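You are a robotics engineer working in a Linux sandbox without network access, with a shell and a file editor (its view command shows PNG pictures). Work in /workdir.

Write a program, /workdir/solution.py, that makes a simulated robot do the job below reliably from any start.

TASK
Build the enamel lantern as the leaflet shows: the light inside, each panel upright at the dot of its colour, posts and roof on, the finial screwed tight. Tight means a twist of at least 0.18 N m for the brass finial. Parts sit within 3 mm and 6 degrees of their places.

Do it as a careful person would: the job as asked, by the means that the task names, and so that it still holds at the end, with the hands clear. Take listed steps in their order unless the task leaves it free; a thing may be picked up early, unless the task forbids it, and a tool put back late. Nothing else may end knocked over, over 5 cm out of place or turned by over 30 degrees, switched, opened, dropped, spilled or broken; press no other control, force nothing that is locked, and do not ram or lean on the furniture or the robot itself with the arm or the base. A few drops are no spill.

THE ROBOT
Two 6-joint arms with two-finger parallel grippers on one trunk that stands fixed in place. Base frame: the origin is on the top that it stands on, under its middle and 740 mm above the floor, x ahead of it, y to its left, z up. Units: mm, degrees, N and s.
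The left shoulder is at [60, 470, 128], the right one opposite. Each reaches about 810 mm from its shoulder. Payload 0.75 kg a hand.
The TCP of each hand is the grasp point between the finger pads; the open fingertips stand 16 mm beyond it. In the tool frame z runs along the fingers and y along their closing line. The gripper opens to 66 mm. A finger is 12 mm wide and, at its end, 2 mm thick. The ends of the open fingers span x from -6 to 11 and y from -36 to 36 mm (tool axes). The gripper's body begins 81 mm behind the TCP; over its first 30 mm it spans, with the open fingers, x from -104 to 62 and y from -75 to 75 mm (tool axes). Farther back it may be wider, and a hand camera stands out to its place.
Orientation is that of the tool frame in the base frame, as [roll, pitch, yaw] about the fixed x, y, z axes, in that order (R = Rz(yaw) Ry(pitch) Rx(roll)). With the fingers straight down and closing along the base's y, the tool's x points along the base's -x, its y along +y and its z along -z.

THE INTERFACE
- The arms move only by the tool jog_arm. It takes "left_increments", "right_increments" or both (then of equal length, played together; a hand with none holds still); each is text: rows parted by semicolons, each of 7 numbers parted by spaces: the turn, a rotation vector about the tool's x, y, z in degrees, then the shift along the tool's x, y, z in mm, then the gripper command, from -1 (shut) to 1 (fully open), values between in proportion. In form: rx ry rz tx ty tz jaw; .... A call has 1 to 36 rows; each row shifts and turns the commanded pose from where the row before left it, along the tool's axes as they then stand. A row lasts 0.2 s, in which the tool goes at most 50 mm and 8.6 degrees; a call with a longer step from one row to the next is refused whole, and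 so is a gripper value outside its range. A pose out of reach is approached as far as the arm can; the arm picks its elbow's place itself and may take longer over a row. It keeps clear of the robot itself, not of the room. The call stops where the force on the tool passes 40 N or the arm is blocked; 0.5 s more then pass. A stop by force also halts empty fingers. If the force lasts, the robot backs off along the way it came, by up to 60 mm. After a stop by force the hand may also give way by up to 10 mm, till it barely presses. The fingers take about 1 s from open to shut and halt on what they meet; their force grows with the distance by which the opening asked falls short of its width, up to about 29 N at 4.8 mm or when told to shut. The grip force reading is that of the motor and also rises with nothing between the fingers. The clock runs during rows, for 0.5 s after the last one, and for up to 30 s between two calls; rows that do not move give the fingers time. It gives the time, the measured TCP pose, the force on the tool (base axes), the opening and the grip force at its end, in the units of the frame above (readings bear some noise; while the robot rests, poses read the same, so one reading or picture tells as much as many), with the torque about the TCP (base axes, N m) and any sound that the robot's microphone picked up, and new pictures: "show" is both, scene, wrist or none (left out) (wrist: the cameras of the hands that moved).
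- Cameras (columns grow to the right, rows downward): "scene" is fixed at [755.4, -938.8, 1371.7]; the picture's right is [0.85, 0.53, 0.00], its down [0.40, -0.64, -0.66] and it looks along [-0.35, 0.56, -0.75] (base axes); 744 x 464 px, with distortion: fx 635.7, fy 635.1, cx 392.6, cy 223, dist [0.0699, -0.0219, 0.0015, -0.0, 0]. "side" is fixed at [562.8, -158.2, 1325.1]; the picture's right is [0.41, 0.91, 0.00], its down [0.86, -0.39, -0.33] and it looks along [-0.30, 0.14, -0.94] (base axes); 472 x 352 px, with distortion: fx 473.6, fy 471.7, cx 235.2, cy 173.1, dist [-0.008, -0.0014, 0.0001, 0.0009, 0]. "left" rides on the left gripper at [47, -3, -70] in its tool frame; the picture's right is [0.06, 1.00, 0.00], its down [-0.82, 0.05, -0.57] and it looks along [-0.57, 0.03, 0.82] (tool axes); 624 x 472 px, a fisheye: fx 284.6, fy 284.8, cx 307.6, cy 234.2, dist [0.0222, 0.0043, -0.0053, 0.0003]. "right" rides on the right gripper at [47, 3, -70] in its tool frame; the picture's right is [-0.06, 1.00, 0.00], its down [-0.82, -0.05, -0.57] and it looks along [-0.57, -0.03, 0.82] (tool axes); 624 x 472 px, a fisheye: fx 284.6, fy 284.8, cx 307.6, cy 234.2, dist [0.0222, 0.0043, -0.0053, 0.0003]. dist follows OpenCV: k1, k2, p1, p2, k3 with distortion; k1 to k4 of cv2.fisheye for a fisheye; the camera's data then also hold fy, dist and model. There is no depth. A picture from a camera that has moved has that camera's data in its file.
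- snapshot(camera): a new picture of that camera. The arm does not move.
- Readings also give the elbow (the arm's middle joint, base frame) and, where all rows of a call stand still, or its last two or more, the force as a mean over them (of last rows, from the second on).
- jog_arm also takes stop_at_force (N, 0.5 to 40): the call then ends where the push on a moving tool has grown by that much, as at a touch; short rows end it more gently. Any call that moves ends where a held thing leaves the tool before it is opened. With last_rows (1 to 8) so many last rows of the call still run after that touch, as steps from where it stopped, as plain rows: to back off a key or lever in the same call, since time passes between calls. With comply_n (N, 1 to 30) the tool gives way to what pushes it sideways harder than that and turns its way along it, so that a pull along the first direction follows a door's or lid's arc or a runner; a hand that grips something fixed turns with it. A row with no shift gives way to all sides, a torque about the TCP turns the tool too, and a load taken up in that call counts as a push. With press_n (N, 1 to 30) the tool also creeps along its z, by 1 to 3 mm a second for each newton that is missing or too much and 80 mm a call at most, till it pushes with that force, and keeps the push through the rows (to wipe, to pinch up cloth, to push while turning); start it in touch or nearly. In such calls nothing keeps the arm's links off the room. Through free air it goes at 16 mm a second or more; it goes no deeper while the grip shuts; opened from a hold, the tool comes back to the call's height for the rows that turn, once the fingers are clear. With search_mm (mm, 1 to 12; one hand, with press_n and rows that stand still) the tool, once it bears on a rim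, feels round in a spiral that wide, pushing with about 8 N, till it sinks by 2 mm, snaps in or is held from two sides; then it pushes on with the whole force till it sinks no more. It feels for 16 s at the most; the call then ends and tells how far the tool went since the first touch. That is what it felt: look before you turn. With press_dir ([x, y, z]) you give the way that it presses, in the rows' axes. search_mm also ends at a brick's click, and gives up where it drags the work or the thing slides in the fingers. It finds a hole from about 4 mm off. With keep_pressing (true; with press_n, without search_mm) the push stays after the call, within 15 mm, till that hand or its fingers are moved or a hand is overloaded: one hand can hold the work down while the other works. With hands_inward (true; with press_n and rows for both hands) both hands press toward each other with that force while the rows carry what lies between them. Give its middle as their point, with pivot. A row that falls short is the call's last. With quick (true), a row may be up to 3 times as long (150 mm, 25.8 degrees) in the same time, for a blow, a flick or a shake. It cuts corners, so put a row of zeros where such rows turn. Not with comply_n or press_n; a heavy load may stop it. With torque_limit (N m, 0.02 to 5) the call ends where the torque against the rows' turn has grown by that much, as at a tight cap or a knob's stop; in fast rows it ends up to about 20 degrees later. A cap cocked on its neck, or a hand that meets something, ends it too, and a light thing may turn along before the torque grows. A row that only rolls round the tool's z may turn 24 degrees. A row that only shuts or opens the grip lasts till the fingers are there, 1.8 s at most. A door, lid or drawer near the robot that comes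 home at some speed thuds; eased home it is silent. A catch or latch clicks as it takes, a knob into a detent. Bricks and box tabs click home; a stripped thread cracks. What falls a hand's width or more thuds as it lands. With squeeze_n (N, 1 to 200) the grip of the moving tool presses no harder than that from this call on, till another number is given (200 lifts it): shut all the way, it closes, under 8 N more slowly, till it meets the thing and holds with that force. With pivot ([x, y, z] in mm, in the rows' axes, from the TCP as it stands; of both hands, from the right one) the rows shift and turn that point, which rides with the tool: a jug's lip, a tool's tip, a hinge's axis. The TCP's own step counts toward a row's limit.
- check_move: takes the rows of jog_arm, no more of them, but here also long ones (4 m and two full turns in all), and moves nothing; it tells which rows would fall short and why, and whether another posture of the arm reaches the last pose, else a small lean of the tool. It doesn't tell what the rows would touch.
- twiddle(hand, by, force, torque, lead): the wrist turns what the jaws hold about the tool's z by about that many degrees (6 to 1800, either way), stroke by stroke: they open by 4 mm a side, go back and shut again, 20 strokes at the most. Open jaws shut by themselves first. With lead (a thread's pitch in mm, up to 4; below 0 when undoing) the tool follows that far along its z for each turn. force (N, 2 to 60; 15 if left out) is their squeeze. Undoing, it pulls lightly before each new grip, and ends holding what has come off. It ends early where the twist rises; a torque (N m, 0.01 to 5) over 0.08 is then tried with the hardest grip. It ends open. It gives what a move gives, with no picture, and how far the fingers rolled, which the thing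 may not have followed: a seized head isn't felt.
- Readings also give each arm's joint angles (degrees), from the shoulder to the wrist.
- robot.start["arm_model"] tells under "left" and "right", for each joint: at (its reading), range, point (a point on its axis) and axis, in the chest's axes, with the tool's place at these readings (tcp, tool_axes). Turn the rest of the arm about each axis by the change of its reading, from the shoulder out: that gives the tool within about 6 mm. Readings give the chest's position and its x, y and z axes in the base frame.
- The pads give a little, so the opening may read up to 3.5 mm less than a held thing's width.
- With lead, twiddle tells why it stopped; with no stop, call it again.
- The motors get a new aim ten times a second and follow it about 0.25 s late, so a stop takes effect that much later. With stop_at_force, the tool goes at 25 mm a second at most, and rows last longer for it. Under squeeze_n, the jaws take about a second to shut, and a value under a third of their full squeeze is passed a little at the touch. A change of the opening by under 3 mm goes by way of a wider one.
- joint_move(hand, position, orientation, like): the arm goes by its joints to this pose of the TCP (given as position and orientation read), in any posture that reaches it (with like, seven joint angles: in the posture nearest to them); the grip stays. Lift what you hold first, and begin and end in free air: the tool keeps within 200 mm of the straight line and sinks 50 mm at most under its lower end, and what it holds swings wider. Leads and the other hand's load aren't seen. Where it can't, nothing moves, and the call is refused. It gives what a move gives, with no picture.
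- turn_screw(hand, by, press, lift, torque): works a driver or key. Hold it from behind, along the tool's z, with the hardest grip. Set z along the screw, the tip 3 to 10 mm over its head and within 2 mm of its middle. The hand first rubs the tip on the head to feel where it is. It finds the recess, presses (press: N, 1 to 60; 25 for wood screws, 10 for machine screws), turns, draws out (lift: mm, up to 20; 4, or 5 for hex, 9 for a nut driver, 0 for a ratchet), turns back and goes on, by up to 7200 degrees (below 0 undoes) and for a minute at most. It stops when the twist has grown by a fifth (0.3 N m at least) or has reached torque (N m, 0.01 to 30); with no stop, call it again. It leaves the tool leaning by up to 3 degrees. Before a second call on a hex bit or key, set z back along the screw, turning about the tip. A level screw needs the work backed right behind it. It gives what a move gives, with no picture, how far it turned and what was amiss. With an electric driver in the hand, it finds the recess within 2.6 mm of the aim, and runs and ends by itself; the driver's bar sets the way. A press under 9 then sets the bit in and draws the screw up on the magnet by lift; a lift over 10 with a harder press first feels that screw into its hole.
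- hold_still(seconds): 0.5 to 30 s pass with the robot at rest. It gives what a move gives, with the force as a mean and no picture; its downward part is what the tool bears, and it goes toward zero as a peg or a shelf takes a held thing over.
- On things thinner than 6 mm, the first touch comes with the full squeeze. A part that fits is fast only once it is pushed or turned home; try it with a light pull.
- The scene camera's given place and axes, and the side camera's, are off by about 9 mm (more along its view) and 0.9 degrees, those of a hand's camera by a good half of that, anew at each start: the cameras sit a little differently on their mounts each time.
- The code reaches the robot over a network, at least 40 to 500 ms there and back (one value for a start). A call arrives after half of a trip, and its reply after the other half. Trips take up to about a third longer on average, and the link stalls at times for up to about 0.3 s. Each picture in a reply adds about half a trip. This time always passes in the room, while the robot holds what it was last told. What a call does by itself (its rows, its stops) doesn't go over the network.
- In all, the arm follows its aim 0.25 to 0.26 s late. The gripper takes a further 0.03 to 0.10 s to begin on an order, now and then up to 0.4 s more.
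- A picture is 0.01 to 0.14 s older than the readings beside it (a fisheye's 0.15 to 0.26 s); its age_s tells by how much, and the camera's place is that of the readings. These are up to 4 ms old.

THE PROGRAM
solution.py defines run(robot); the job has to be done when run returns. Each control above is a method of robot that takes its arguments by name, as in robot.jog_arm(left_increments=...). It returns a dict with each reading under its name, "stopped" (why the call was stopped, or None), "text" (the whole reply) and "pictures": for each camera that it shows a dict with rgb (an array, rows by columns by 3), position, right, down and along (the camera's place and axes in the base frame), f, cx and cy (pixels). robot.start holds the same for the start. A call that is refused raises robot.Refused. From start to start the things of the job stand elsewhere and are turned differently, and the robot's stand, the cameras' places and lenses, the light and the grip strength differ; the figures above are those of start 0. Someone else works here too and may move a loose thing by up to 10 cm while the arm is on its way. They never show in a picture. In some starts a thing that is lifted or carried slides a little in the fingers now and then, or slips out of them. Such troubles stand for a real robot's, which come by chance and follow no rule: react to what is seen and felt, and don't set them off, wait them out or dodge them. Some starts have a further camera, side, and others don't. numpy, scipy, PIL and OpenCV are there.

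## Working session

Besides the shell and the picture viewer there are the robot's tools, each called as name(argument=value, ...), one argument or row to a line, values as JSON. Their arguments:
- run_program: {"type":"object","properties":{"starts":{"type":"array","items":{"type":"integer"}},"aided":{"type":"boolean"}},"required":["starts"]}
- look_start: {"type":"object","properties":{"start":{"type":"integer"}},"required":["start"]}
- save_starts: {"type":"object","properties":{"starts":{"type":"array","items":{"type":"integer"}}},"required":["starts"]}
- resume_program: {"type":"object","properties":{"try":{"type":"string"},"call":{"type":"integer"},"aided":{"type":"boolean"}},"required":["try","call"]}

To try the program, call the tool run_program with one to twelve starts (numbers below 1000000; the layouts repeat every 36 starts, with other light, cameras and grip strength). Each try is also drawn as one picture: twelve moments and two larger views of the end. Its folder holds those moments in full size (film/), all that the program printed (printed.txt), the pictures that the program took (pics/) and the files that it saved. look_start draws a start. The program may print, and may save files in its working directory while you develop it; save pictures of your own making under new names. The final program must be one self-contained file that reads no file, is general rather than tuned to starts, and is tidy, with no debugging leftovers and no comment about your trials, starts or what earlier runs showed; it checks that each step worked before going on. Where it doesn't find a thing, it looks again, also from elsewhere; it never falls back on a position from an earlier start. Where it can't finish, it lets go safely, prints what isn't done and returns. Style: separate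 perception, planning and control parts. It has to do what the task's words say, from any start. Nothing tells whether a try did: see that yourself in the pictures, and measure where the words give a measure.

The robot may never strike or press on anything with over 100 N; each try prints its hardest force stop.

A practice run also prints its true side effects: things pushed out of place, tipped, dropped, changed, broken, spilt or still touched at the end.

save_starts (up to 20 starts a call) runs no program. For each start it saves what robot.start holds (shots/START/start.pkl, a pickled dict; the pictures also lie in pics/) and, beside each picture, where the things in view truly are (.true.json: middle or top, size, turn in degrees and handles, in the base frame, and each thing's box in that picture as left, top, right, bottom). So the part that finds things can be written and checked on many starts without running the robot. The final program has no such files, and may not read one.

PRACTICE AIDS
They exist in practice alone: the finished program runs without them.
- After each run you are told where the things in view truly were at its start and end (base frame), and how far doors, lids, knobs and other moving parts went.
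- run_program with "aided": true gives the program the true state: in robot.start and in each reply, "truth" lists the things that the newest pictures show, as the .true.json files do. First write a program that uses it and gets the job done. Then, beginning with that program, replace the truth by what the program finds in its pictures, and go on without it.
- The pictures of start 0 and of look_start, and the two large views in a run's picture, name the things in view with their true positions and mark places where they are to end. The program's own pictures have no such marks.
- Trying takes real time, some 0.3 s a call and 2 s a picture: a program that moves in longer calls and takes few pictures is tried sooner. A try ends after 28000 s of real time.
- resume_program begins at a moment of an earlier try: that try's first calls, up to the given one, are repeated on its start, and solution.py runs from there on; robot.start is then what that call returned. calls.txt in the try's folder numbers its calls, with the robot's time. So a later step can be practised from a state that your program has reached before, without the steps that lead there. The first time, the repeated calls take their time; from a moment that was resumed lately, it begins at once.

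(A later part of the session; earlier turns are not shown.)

```bash
cd /workdir && ls && wc -l src/*.py && cat build.py && cat src/00*.py src/10*.py src/20*.py
```

```text
build.py
dev
pics
runs
shots
solution.py
src
start0
summ.py
summ2.py
  152 src/10_geometry.py
  114 src/20_robot.py
  122 src/30_kit.py
  229 src/35_parts.py
  452 src/40_perception.py
  272 src/50_planning.py
  118 src/60_control.py
  102 src/70_survey.py
  106 src/80_fitting.py
   49 src/90_job.py
 1716 total
import glob,sys,re
src=''.join(open(f).read() for f in sorted(glob.glob('/workdir/src/*.py'))).rstrip()+'\n'
clean=''.join(l for l in src.splitlines(True) if not re.match(r'\s*(log|note|mark)\(',l))
open('/workdir/dev/sol.py','w').write(clean)
compile(clean,'sol.py','exec')
if len(sys.argv)>1:
    if sys.argv[1]=='final': src=clean
    else:
        src+='\n\n'+open('/workdir/dev/hooks.py').read()
        for a in sys.argv[1:]:
            if '=' in a: src+='\n'+a+'\n'
            elif a!='dev': src+='\n\n'+open(f'/workdir/dev/{a}.py').read()
    open('/workdir/solution.py','w').write(src)
    compile(src,'solution.py','exec')
print(clean.count('\n'),'lines')
"""Builds the enamel lantern with two arms, guided by their hand cameras.

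The file has five parts: geometry, models (of the robot and of the kit), perception, planning and
control; the job at the end ties them together.  Units are mm, degrees, N and s.  A pose is a 4 x 4
matrix, and a twist is six numbers: a rotation vector, then a shift.
"""
import itertools
from collections import namedtuple
from dataclasses import dataclass

import cv2
import numpy as np
from numpy.linalg import inv, norm
from scipy.optimize import least_squares, linear_sum_assignment
from scipy.spatial.transform import Rotation


class Trouble(Exception):
    """A step did not work out; the text says what was seen or felt."""


# ----------------------------------------------------------------------------------------------
# Geometry
# ----------------------------------------------------------------------------------------------

X, Y, Z = np.eye(3)


def turn(vector):
    """The rotation matrix of a rotation vector."""
    return cv2.Rodrigues(np.radians(np.asarray(vector, float)))[0]


def frame(rotation=np.eye(3), position=(0, 0, 0)):
    pose = np.eye(4)
    pose[:3, :3], pose[:3, 3] = rotation, position
    return pose


def motion(six):
    return frame(turn(six[:3]), six[3:])


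def motions(sixes):
    poses = np.tile(np.eye(4), (len(sixes), 1, 1))
    poses[:, :3, :3], poses[:, :3, 3] = Rotation.from_rotvec(sixes[:, :3], degrees=True).as_matrix(), sixes[:, 3:]
    return poses


def twist(pose):
    return np.r_[Rotation.from_matrix(pose[:3, :3]).as_rotvec(degrees=True), pose[:3, 3]]


def spun(angle, axis=Z):
    return frame(turn(angle * axis))


def shifted(pose, offset):
    return frame(pose[:3, :3], pose[:3, 3] + offset)


def carry(pose, points):
    return np.asarray(points) @ pose[:3, :3].T + pose[:3, 3]


def carry_each(poses, points):
    return points @ poses[:, :3, :3].transpose(0, 2, 1) + poses[:, None, :3, 3]


def ramp(values, zero, one):
    return np.clip((values - zero) / (one - zero), 0, 1)


def unit(vectors):
    return vectors / (norm(vectors, axis=-1, keepdims=True) + 1e-12)


def heading(angle):
    """Level unit vectors at these angles from the x axis."""
    angle = np.radians(angle)
    return np.stack([np.cos(angle), np.sin(angle), np.zeros_like(angle)], -1)


def bearing(vector):
    return np.degrees(np.arctan2(vector[1], vector[0]))


def angle_between(a, b):
    return np.degrees(np.arctan2(norm(np.cross(a, b)), np.dot(a, b)))


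def wrapped(angle, period=360):
    return (angle + period / 2) % period - period / 2


def levelled(pose):
    """The pose with its z axis set upright by the least turn."""
    axis = pose[:3, 2]
    return frame(turn(unit(np.cross(axis, Z)) * angle_between(axis, Z)) @ pose[:3, :3], pose[:3, 3])


class Solid(namedtuple("Solid", "pose half rounding")):
    """A box about its pose whose upright edges are rounded, so that it can also be a cylinder."""

    @classmethod
    def box(cls, low, high):
        low, high = np.array(low, float), np.array(high, float)
        return cls(frame(position=(low + high) / 2), (high - low) / 2, 0)

    @classmethod
    def cylinder(cls, radius, bottom, top, at=(0, 0)):
        half = np.array([radius, radius, (top - bottom) / 2])
        return cls(frame(position=(at[0], at[1], (top + bottom) / 2)), half, radius)

    def moved(self, pose):
        return Solid(pose @ self.pose, self.half, self.rounding)

    def local(self, points):
        return (points - self.pose[:3, 3]) @ self.pose[:3, :3]

    def distance(self, points):
        """How far the points lie outside; negative inside."""
        over = abs(self.local(points)) - self.half
        x, y, z = over[..., 0] + self.rounding, over[..., 1] + self.rounding, over[..., 2]
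        side = (np.hypot(np.maximum(x, 0), np.maximum(y, 0)) + np.minimum(np.maximum(x, y), 0)
                - self.rounding)
        return np.hypot(np.maximum(side, 0), np.maximum(z, 0)) + np.minimum(np.maximum(side, z), 0)

    def hides(self, eye, points, margin=1.0):
        """Which points lie behind the solid, seen from the eye."""
        start = self.local(eye)
        rays = self.local(points) - start + 1e-9
        half = self.half + margin
        low, high = (-half - start) / rays, (half - start) / rays
        enter = np.maximum(np.minimum(low, high).max(1), 0)
        leave = np.minimum(np.maximum(low, high).min(1), 1 - 3 / norm(rays, axis=1))
        hidden = enter < leave
        if self.rounding:
            nearest = np.clip(-(rays[:, :2] @ start[:2]) / (rays[:, :2] ** 2).sum(1), enter, leave)
            hidden &= norm(start[:2] + nearest[:, None] * rays[:, :2], axis=1) < half[0]
        return hidden

    def outline(self):
        """Points whose convex hull is the solid."""
        if self.rounding:
            ring = self.rounding * heading(np.arange(0, 360, 30))
            points = np.vstack([ring + self.half[2] * Z, ring - self.half[2] * Z])
        else:
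            points = np.array(list(itertools.product((-1, 1), repeat=3))) * self.half
        return carry(self.pose, points)


# ----------------------------------------------------------------------------------------------
# Model of the robot
# ----------------------------------------------------------------------------------------------

UPPER_ARM = np.array([60.0, 0.0, 300.0])
FOREARM = 300.0
WRIST_TO_TCP = 199.5
FULL_OPENING = 66.0
PAD = np.array([4.5, 0.0, 12.0])  # where the fingers bear on a thing, in the tool frame

# The part of the joints' ranges that is used: off their stops, the stretched arm and the straight wrist.
JOINT_LOW = np.array([-120, -80, 30, -115, 20, -168])
JOINT_HIGH = np.array([120, 66, 165, 115, 121, 168])

# One finger's corners in the tool frame; y counts outward from its pad.
FINGER = {"heel": (-23.28, 6.12, -45.05), "far tip": (-0.99, -0.13, 15.87),
          "near tip": (10.1, -0.05, 15.98), "nail": (9.35, 3.6, 12.47), "back": (18.05, 22.96, -31.24),
          "window 1": (9.99, 6.93, -43.3), "window 2": (6.21, 5.23, -24.27),
          "window 3": (-2.96, 7.63, -55.55), "window 4": (8.02, 7.43, -55.57)}


def tool_rotation(yaw, lean=0.0, roll=0.0):
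    """Fingers down, the camera looking toward the yaw; leaning tips the fingers back toward it."""
    return turn(yaw * Z) @ np.diag([-1.0, 1.0, -1.0]) @ turn(lean * Y) @ turn(roll * X)


class Arm:
    """An arm's kinematics, with the errors of its readings and of its camera's mount."""

    def __init__(self, side, start):
        self.side = side
        self.sign = 1 if side == "right" else -1
        self.shoulder = np.array([60.0, -470.0 * self.sign, 128.0])
        self.offsets = np.zeros(6)
        self.shift = np.zeros(3)
        picture = start["pictures"][side]
        axes = Rotation.from_matrix(np.c_[picture["right"], picture["down"], picture["along"]])
        self.mount = inv(self.read_pose(start)) @ frame(axes.as_matrix(), picture["position"])

    def read_pose(self, reply):
        rotation = Rotation.from_euler("xyz", reply[self.side + "_orientation"], degrees=True)
        return frame(rotation.as_matrix(), reply[self.side + "_position"])

    def links(self, joints):
        """The upper arm's corner, the elbow, the wrist and the tool's pose, by the drawing."""
        upper = turn(self.sign * joints[0] * Z) @ turn(joints[1] * Y)
        lower = upper @ turn(joints[2] * Y)
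        tool = (lower @ turn(self.sign * joints[3] * Z) @ turn(joints[4] * Y)
                @ turn(self.sign * joints[5] * Z))
        elbow = self.shoulder + upper @ UPPER_ARM
        wrist = elbow + FOREARM * lower[:, 2]
        return self.shoulder + UPPER_ARM[2] * upper[:, 2], elbow, wrist, frame(tool, wrist + WRIST_TO_TCP * tool[:, 2])

    def drawn_pose(self, joints):
        return self.links(joints)[-1]

    def drawn_joints(self, pose):
        """The inverse of drawn_pose; beyond reach the arm comes out stretched."""
        wrist = pose[:3, 3] - WRIST_TO_TCP * pose[:3, 2] - self.shoulder
        upper = norm(UPPER_ARM)
        kink = np.arctan2(UPPER_ARM[0], UPPER_ARM[2])
        bend = np.arccos(np.clip((wrist @ wrist - upper ** 2 - FOREARM ** 2) / (2 * upper * FOREARM), -1, 1))
        rise = (np.arctan2(norm(wrist[:2]), wrist[2]) - kink
                - np.arctan2(FOREARM * np.sin(bend), upper + FOREARM * np.cos(bend)))
        swing, rise, bend = bearing(wrist), np.degrees(rise), np.degrees(bend + kink)
        rest = (turn(swing * Z) @ turn((rise + bend) * Y)).T @ pose[:3, :3]
        return np.array([self.sign * swing, rise, bend, self.sign * bearing(rest[:, 2]),
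                         np.degrees(np.arccos(np.clip(rest[2, 2], -1, 1))),
                         self.sign * bearing((-rest[2, 0], rest[2, 1]))])

    def pose(self, joints):
        """Where the tool truly is at these readings."""
        return shifted(self.drawn_pose(joints + self.offsets), self.shift)

    def joints(self, pose, spare=0.0):
        """The readings at which the tool truly has this pose; None where that is out of range."""
        joints = self.drawn_joints(shifted(pose, -self.shift)) - self.offsets
        joints[5] = wrapped(joints[5])
        if np.all(joints >= JOINT_LOW + spare) and np.all(joints <= JOINT_HIGH - spare):
            return joints
        return None


def ball_row(a, b, count):
    """Balls (x, y, z, radius) evenly from a to b."""
    return np.linspace(a, b, count)


def finger_balls(opening):
    one = np.vstack([ball_row((0.2, 1.1, 14.8, 1.2), (-21, 10, -45, 4), 14),
                     ball_row((8.9, 1.1, 14.8, 1.2), (15, 10, -45, 4), 14),
                     ball_row((1, 2.5, 11, 1.5), (-14, 19, -32, 4), 8),
                     ball_row((8.2, 2.5, 11, 1.5), (14.5, 19, -32, 4), 8),
                     ball_row((-14, 20, -48, 14), (14, 20, -48, 14), 3),
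                     ball_row((-14, 20, -68, 14), (14, 20, -68, 14), 3)]) + [0, opening / 2, 0, 0]
    return np.vstack([one, one * [1, -1, 1, 1]])


BODY_BALLS = np.vstack([
    *(ball_row((x, -66, -87, 10), (x, 66, -87, 10), 11) for x in (-8, 8)),  # the fingers' rail
    ball_row((51, 0, -82, 11), (20, 0, -86, 6), 4),  # the camera
    *(ball_row((-32, y, -95, 10), (-32, y, -125, 10), 3) for y in (-14, 14)),  # the motor
    *(ball_row((-103, y, -103, 9), (-70, y, -121, 11), 4) for y in (-14, 0, 14)),  # the box on its bracket
    *(ball_row((-112, y, -115, 9), (-45, y, -128, 9), 5) for y in (-14, 14)),
    ball_row((-5, 0, -125, 34), (-5, 0, -WRIST_TO_TCP, 42), 4)]) + [0, 0, 0, 3]

TABLE = Solid.box((-440, -650, -100), (375, 650, 0))
FIXTURES = [Solid.cylinder(24, 0, 900), Solid.cylinder(52, 0, 95),  # the trunk and its foot
            *(Solid.cylinder(70, 0, 190, (60, y)) for y in (-470, 470)),  # the shoulders
            *(Solid.cylinder(112, 0, 22, (60, y)) for y in (-470, 470)),  # their feet
            Solid.box((-440, -230, 0), (-100, 230, 320)),  # the leaflet
            Solid.box((-500, 640, 0), (900, 700, 900)), Solid.box((-500, -900, 0), (-300, 700, 900))]  # walls

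cat: 'src/00*.py': No such file or directory
```

```bash
cd /workdir && cat src/30*.py src/35*.py
```

```text
# ----------------------------------------------------------------------------------------------
# Models of the kit
# ----------------------------------------------------------------------------------------------

class Edges(namedtuple("Edges", "points along outward tint")):
    """Samples of a thing's edges.  The mix of red, green and blue in tint falls off outward; the
    shorter the tint, the more any other change of colour counts too."""

    @classmethod
    def of(cls, points, along, outward, tint):
        return cls(*(np.broadcast_to(np.asarray(a, float), np.shape(points))
                     for a in (points, along, outward, tint)))

    @classmethod
    def line(cls, a, b, outward, tint, count):
        points = np.linspace(a, b, 2 * count + 1)[1::2]
        return cls.of(points, unit(np.subtract(b, a)), outward, tint)

    @classmethod
    def circle(cls, centre, radius, tint, count, outward=1):
        spokes = heading(np.arange(count) * 360 / count)
        return cls.of(np.add(centre, radius * spokes), np.cross(Z, spokes), outward * spokes, tint)

    @classmethod
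    def join(cls, pieces):
        return cls(*map(np.vstack, zip(*pieces)))

    def turned(self, rotation):
        return Edges(self.points @ rotation.T, self.along @ rotation.T, self.outward @ rotation.T, self.tint)

    def where(self, keep):
        return Edges(*(a[keep] for a in self))

    def drop(self, changes):
        """How much these changes of colour, one for each sample, look like the edge."""
        return (changes * self.tint).sum(-1) + np.maximum(1 - norm(self.tint, axis=1), 0) * norm(changes, axis=-1)


ANY = (0, 0, 0)
BRIGHT = (0.7, 0.7, 0)
DARK = (-0.58, -0.58, -0.58)
GOLDEN = (0.6, 0.35, -0.72)
GLOSSY = (0.2, 0.12, -0.24)
RED = (0.45, -0.45, 0)


class Fingers:
    """Both fingers as their own camera sees them."""

    def __init__(self, opening):
        self.corners = {name: np.add(at, opening / 2 * Y) for name, at in FINGER.items()}

    def edges(self, eye):
        one = Edges.join([Edges.line(self.corners[a], self.corners[b], outward, DARK, count)
                          for a, b, outward, count in (("heel", "far tip", -Y, 18),
                                                       ("far tip", "near tip", Z - Y, 5),
                                                       ("nail", "back", X + Y, 18),
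                                                       ("window 1", "window 2", -X, 6),
                                                       ("window 3", "window 4", Z, 6))])
        return Edges.join([one, one.turned(np.diag([1, -1, 1]))])

    def outlines(self):
        corners = [self.corners[name] for name in ("heel", "far tip", "near tip", "nail", "back")]
        inner = corners[1][1]
        corners += [(x, inner + y, z) for x, y, z in
                    ((27, 10, -42), (27, 34, -42), (22, 34, -70), (-20, 34, -75), (-26, 7, -75))]
        one = np.vstack([np.linspace(a, b, 8) for a, b in zip(corners, np.roll(corners, -1, 0))])
        return one, one * [1, -1, 1]


class Base:
    """The base, with its frame on the table and x toward a corner."""
    name = "base"
    PLATE, RAIL_TOP, PIN_TOP, ROD_TOP = 18.0, 29.0, 53.0, 187.0
    SLOT, DOT, PIN = 57.15, 71.74, 66.0
    SIDES = np.arange(30, 390, 60)
    CORNERS = np.arange(0, 360, 60)
    plate = Solid.cylinder(92, 0, 18)
    rod = Solid.cylinder(4, 0, ROD_TOP)

    def __init__(self, with_rod=True):
        self.with_rod, self.middle = with_rod, self.RAIL_TOP * Z
        side = [Edges.circle((self.DOT, 0, self.PLATE), 5.35, ANY, 12),
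                Edges.line((79.7, -40, self.PLATE), (79.7, 40, self.PLATE), X, ANY, 12)]
        side += [Edges.line((x, -20, self.RAIL_TOP), (x, 20, self.RAIL_TOP), way * X, BRIGHT, 10)
                 for x, way in ((50.77, -1), (53.56, 1), (60.74, -1), (63.56, 1))]
        corner = [Edges.circle((self.PIN, 0, self.RAIL_TOP), 8.04, BRIGHT, 20),
                  Edges.circle((self.PIN, 0, self.PIN_TOP), 2.15, BRIGHT, 8)]
        sector = Edges.join([Edges.join(side).turned(turn(30 * Z)), *corner])
        self.all_edges = Edges.join([sector.turned(turn(a * Z)) for a in self.CORNERS])
        self.pins = [Solid.cylinder(3.3, 0, self.PIN_TOP, at) for at in self.PIN * heading(self.CORNERS)]
        self.solids = [self.plate, Solid.cylinder(72, 0, self.RAIL_TOP), self.rod, *self.pins]
        self.marks = [("gleam", 1, self.hexagon((52.2, 62.1), self.RAIL_TOP)),
                      ("gleam", -1, self.hexagon((42, 57.15, 70), self.RAIL_TOP)),
                      ("brass", 0.3, self.hexagon((52.2, 62.1), self.RAIL_TOP)),
                      ("grey", 0.3, self.hexagon((30, 42, 75), self.PLATE))]

    def slot(self, index):
        return spun(self.SIDES[index]) @ frame(position=(self.SLOT, 0, self.PLATE))

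    def pin(self, index):
        return spun(self.CORNERS[index]) @ frame(position=(self.PIN, 0, self.RAIL_TOP))

    def dot(self, index):
        return carry(spun(self.SIDES[index]), rings((0, 2.5), (self.PLATE,), 4) + self.DOT * X)

    def hexagon(self, apothems, height):
        return np.array([turn(a * Z) @ (x, y, height) for a in self.SIDES for x in apothems
                         for y in np.linspace(-0.5 * x, 0.5 * x, 5)])

    def edges(self, eye):
        low = self.all_edges.where(~self.rod.hides(eye, self.all_edges.points))
        return Edges.join([low, self.rod_edges(eye)]) if self.with_rod else low

    def rod_edges(self, eye):
        across = unit(np.cross(Z, eye))
        cap = Edges.circle(self.ROD_TOP * Z, 3.1, ANY, 36)
        return Edges.join([cap.where(cap.outward @ eye < 0),
                           *(Edges.line(3.65 * side + 110 * Z, 3.65 * side + 184 * Z, side, GOLDEN, 18)
                             for side in (across, -across))])


BASE = Base()
TRAY_TOP = 10.0


def rings(radii, heights, count=8):
    return np.array([r * spoke + z * Z for r in radii for z in heights
                     for spoke in heading(np.arange(count) * 360 / count + z)])


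def grid(xs, ys, zs):
    return np.array(list(itertools.product(xs, ys, zs)), float)


def grips(height, leans):
    """Tool poses in a part's frame that close along its y, across its axis at this height."""
    return [frame(rotation, height * Z - rotation @ PAD) for rotation in (tool_rotation(0, lean) for lean in leans)]


class Part:
    """A loose part.  Its frame lies in the middle of its bottom, with z up as it is to stand.

    marks are (colour, weight, points) that tell it from its surroundings, turns the angles about z
    that leave it the same, and slop the twist by which it may differ from one of its stances."""
    turns = range(0, 360, 15)
    aside, release = 0.0, 0.0
    picture = None
    slop = (0.3, 0.3, 0.1, 4, 4, 1.5)

    def __init__(self, solid):
        self.solids, self.middle, self.height = [solid], solid.pose[:3, 3], 2 * solid.half[2]

    def standing(self, yaws=(0,)):
        return [shifted(spun(yaw), level * Z) for level in (0, TRAY_TOP) for yaw in yaws]

    def tipped(self, tilt, rise, step):
        """Stances with the axis tilted and the middle that high above the table or a tray."""
        return [shifted(spun(yaw) @ spun(tilt, Y), (level + rise) * Z) @ frame(position=-self.middle)
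                for level in (0, TRAY_TOP) for yaw in range(0, 360, step)]


class Lathe(Part):
    """A round part.  profile runs up its outside as (radius, height); each of its bands is a
    circle on it as (radius, height, normal, outward, tint), the directions as (radial, axial)."""
    profile, tint, bands = (), ANY, ()

    def __init__(self):
        self.profile = np.array(self.profile, float)
        super().__init__(Solid.cylinder(self.profile[:, 0].max(), 0, self.profile[-1, 1]))
        self.runs = np.diff(self.profile, axis=0)
        self.normals = unit(self.runs[:, ::-1] * [1, -1])

    def edges(self, eye):
        spokes = heading(bearing(eye) + np.arange(0, 360, 9))

        def facing(normal, radius, height):
            return normal[0] * (spokes @ eye - radius) + normal[1] * (eye[2] - height) > 0

        def circle(radius, height, outward, tint):
            return Edges.of(radius * spokes + height * Z, np.cross(Z, spokes),
                            outward[0] * spokes + outward[1] * Z, tint)

        pieces = []
        for k, (normal, corner) in enumerate(zip(self.normals, self.profile)):
            cosine = (normal @ corner - normal[1] * eye[2]) / (normal[0] * norm(eye[:2]) + 1e-9)
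            if abs(cosine) < 1:
                for spoke in heading(bearing(eye) + np.degrees(np.arccos(cosine)) * np.array([-1, 1])):
                    a, b, outward = (r * spoke + z * Z for r, z in (corner, self.profile[k + 1], normal))
                    pieces.append(Edges.line(a, b, outward, self.tint, int(norm(b - a) / 3) + 1))
            before = self.normals[k - 1]
            if k and self.runs[k] @ before < 0:
                folds = facing(normal, *corner) != facing(before, *corner)
                pieces.append(circle(*corner, normal + before, self.tint).where(folds))
        outline = Edges.join(pieces)
        rays = outline.points[:, None] + np.arange(-30, 31, 2)[:, None] * unit(outline.points - eye)[:, None]
        depth = np.interp(rays[..., 2], *self.profile.T[::-1], 0, 0) - norm(rays[..., :2], axis=2)
        return Edges.join([outline.where(depth.max(1) < 0.6), *(
            circle(radius, height, outward, tint).where(facing(normal, *(0.15 * norm(eye) * np.array(normal)
                                                                        + (radius, height))))
            for radius, height, normal, outward, tint in self.bands)])


class Light(Lathe):
    name, width, tint = "light", 39.0, BRIGHT
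    entry = Base.ROD_TOP - Base.PLATE
    slop = (12, 12, 0.1, 4, 4, 4)
    profile = ((0, 0), (19.6, 0), (19.3, 32), (18, 34.3), (8.8, 37.6), (0, 37.61))
    bands = ((4.5, 37.6, (0, 1), (-1, 0), BRIGHT), (4.5, 0, (0, -1), (-1, 0), BRIGHT),
             (19.6, 8.2, (1, 0), (0, -1), (0.5, 0.3, -0.8)))

    def __init__(self):
        super().__init__()
        self.stances = self.standing() + self.tipped(26, 20, 60) + self.tipped(90, 19.6, 30)
        around = np.vstack([rings((27,), (0, 19, 36)), rings((14,), (-8, 45))])
        self.marks = [("cream", 0.7, rings((16,), (14, 22, 31))), ("cream", -0.6, around),
                      ("pale", 0.7, rings((17,), (2, 18, 31))), ("pale", -0.6, around)]
        self.balls = np.array([[0, 0, 19, 24.0]])
        self.grips = grips(25, (50, 55, 45, 0, -45, 90, -90))


class Finial(Lathe):
    name, width, tint = "finial", 26.5, GOLDEN
    slop = (12, 12, 0.1, 4, 4, 4)
    profile = ((0, 0), (11.2, 0), (11.2, 3), (13.25, 6.3), (13.25, 16), (11, 19.3), (6.2, 22.5), (8.4, 28.4),
               (5.2, 34.6), (1.4, 38.5), (0, 39))

    def __init__(self):
        super().__init__()
        self.stances = self.standing() + self.tipped(90, 13.25, 30)
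        self.marks = [("brass", 1, np.vstack([rings((10,), (3, 10, 16)), rings((4,), (27, 32), 6)])),
                      ("brass", -0.8, np.vstack([rings((18,), (3, 16)), rings((13,), (25, 35)), rings((8,), (-6,))]))]
        self.balls = np.array([[0, 0, 11, 15.0], [0, 0, 30, 9]])
        self.grips = grips(12, (0, 45, -45, 30, -30, 90, -90))


class Post(Lathe):
    name, width, tint = "post", 16.0, RED
    entry, aside, release = Base.PIN_TOP - Base.RAIL_TOP, 14.0, 12.0
    profile = ((0, 0), (7.9, 0), (7.9, 104), (6.9, 105), (0, 105))
    bands = ((7.9, 5, (1, 0), (0, -1), (0, 1, 0)), (7.9, 14, (1, 0), (0, 1), (0, 1, 0)))

    def __init__(self):
        super().__init__()
        self.stances = self.standing()
        self.marks = [("red", 1, rings((5,), (20, 45, 70, 90, 102), 4)),
                      ("red", -0.7, rings((13,), (20, 60, 100, 112), 6))]
        self.balls = ball_row((0, 0, 8, 8), (0, 0, 97, 8), 10)
        self.grips = grips(97, (0, -10, 8, -20, -30, 15, -40, 40, 45))


class Panel(Part):
    """A panel, with x through its faces.  Its picture is painted from ellipses on a ground colour,
    each as (across, up, half width, half height, colour); tint tells the ground from the frame."""
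    width, turns = 46.0, (0, 180)
    entry = Base.RAIL_TOP - Base.PLATE
    slop = (0.2, 1, 5, 4, 4, 1.5)
    FACE = grid([3.15], np.r_[-21.6, np.linspace(-18, 18, 13), 21.6], np.linspace(3.5, 111.5, 28))

    def __init__(self, name="panel", tint=ANY, ground=None, ellipses=()):
        super().__init__(Solid.box((-3, -23, 0), (3, 23, 114)))
        self.name, self.tint = name, tint
        self.stances = self.standing(range(0, 180, 10))
        self.enamel = grid([0], np.linspace(-17, 17, 9), np.linspace(22, 104, 18))
        self.marks = [("enamel", 0.7, grid([0], (-18, -6, 6, 18), (25, 50, 75, 100))),
                      ("brass", 1, np.vstack([grid([0], range(-20, 21, 5), [113]),
                                              grid([0], (-22, 22), (30, 60, 85, 105))])),
                      ("enamel", -0.8, np.vstack([grid([0], (-29, 29), (30, 60, 90, 110)),
                                                  grid((-10, 10), (-15, 0, 15), (115, 125))]))]
        self.balls = np.c_[grid([0], (-20, -7, 7, 20), np.linspace(3, 111, 9)), np.full(36, 3.5)]
        self.grips = grips(102, (0, 8, -10)) + grips(105, (0, 8, -10, 15, 40, 45, -20, -30))
        if ground:
            _, across, up = self.FACE.T
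            paint = np.tile(np.array(ground, float), (len(up), 1))
            for y, z, wide, high, colour in ellipses:
                paint += ramp(np.hypot((across - y) / wide, (up - z) / high), 1.12, 0.88)[:, None] * (colour - paint)
            paint[(abs(across) > 20.2) | (abs(up - 58.1) > 51.1)] = 100, 78, 38
            self.picture = paint.reshape(15, 28, 3)

    def edges(self, eye):
        """At a grazing angle the brass frame mirrors its background, so only the enamel's edge counts."""
        half, axes = np.array([2.9, 23, 57]), np.eye(3)
        slant = abs(eye[0]) / norm(eye - self.middle)
        front = {(k, way): way * (eye - self.middle)[k] > half[k] for k in range(3) for way in (-1, 1)}
        pieces = []
        for (i, a), (j, b) in itertools.combinations(front, 2):
            rim, top = front[i, a] != front[j, b], (j, b) == (2, 1)
            if i != j and (rim and (top or slant > 0.22 or front[1, -1] or front[1, 1]) or top and front[i, a]):
                outward, along = a * axes[i] + b * axes[j], axes[3 - i - j] * half
                at = self.middle + outward * half
                pieces.append(Edges.line(at - along, at + along, outward, GLOSSY if rim else ANY,
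                                         int(norm(along) / 4) + 7))
        if slant > 0.06:
            face, side, end = [3.15 * np.sign(eye[0]), 0, 58.1], 20.2 * Y, 51.1 * Z
            pieces += [Edges.line(face + out - along, face + out + along, out, self.tint, int(norm(along) / 3) + 6)
                       for out, along in [(side, end), (-side, end), (-end, side), (end, side)][:3 + (slant > 0.22)]]
        return Edges.join(pieces)


class Roof(Part):
    """The roof, with x toward a corner."""
    name, width, turns = "roof", 34.0, range(0, 360, 60)
    entry = 63.0
    slop = (1, 1, 4, 4, 4, 1.5)
    RIB = np.array([(90, 0, 12.8), (72, 0, 14.5), (54, 0, 18.8), (36, 0, 24.6), (22, 0, 31.7)])
    hub = Solid.cylinder(17, 20, 46)

    def __init__(self):
        super().__init__(Solid.cylinder(90, 0, 16))
        self.solids += [Solid.cylinder(55, 0, 24), self.hub]
        self.height = 46.0
        self.stances = self.standing(range(0, 60, 4))
        ribs = np.vstack([self.RIB @ turn(a * Z).T for a in self.turns])
        faces = np.vstack([self.RIB * [0.8, 1, 1] @ turn((a + 30) * Z).T for a in self.turns])
        self.marks = [("teal", 1, faces), ("brass", 0.6, ribs), ("brass", 0.3, rings((11,), (46,))),
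                      ("teal", -0.5, 88 * heading(Base.SIDES) + 10 * Z)]
        self.balls = np.c_[np.vstack([rings((84,), (8,), 24), rings((50,), (12,), 8)]), np.full(32, 8.0)]
        self.grips = [spun(angle) @ grip for grip in grips(41, (0, 15, -15, 30, -30)) for angle in (30, 0)]

    def edges(self, eye):
        pieces = []
        for angle in self.turns:
            rib = self.RIB @ turn(angle * Z).T
            for a, b in zip(rib, rib[1:]):
                side = unit(np.cross(b - a, eye - a))
                if unit(eye - a) @ unit(np.cross(heading(angle + 90), b - a)) > 0.15:
                    pieces += [Edges.line(a + 1.3 * way, b + 1.3 * way, way, GOLDEN, 4) for way in (side, -side)]
            if eye[2] > 0.4 * norm(eye):
                pieces.append(Edges.line((81.2, -40, 10), (81.2, 40, 10), X, ANY, 12).turned(turn((angle + 30) * Z)))
        top = [Edges.circle(46 * Z, 17, ANY, 30), Edges.circle(46 * Z, 4.65, BRIGHT, 12, -1)]
        if not pieces:
            return Edges.join(top)
        low = Edges.join(pieces)
        return Edges.join([low.where(~self.hub.hides(eye, low.points)), *top])


LIGHT, FINIAL, POST, ROOF, ANY_PANEL = Light(), Finial(), Post(), Roof(), Panel()
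PINK, IVORY, NAVY, OCHRE = (143, 86, 78), (160, 142, 112), (43, 36, 52), (150, 120, 70)
PANELS = {
    "yellow": Panel("yellow panel", ANY, (146, 116, 25), [
        (0, 91.5, 12, 12, PINK), (0, 62, 8.8, 8.8, IVORY), (0, 33, 12, 12, PINK),
        (0, 91.5, 4.5, 4.5, OCHRE), (0, 62, 3.8, 3.8, OCHRE), (0, 33, 4.5, 4.5, OCHRE)]),
    "blue": Panel("blue panel", (-0.5, -0.35, 0.75), (20, 21, 66), [
        (0, 99.5, 6.4, 6.4, (112, 20, 12)), (-10.5, 55, 8, 7, IVORY), (11, 52, 8.5, 8.5, IVORY),
        (-0.5, 56, 3.5, 14, IVORY)]),
    "teal": Panel("teal panel", (-0.78, 0.15, 0.55), (26, 65, 64), [
        (-4, 93.5, 11.5, 9, NAVY), (8.5, 87, 6.5, 9, NAVY), (0.7, 63, 13, 8, (45, 60, 30)),
        (-4, 35, 11.5, 9, NAVY), (8.5, 28.5, 6.5, 9, NAVY)]),
}
```

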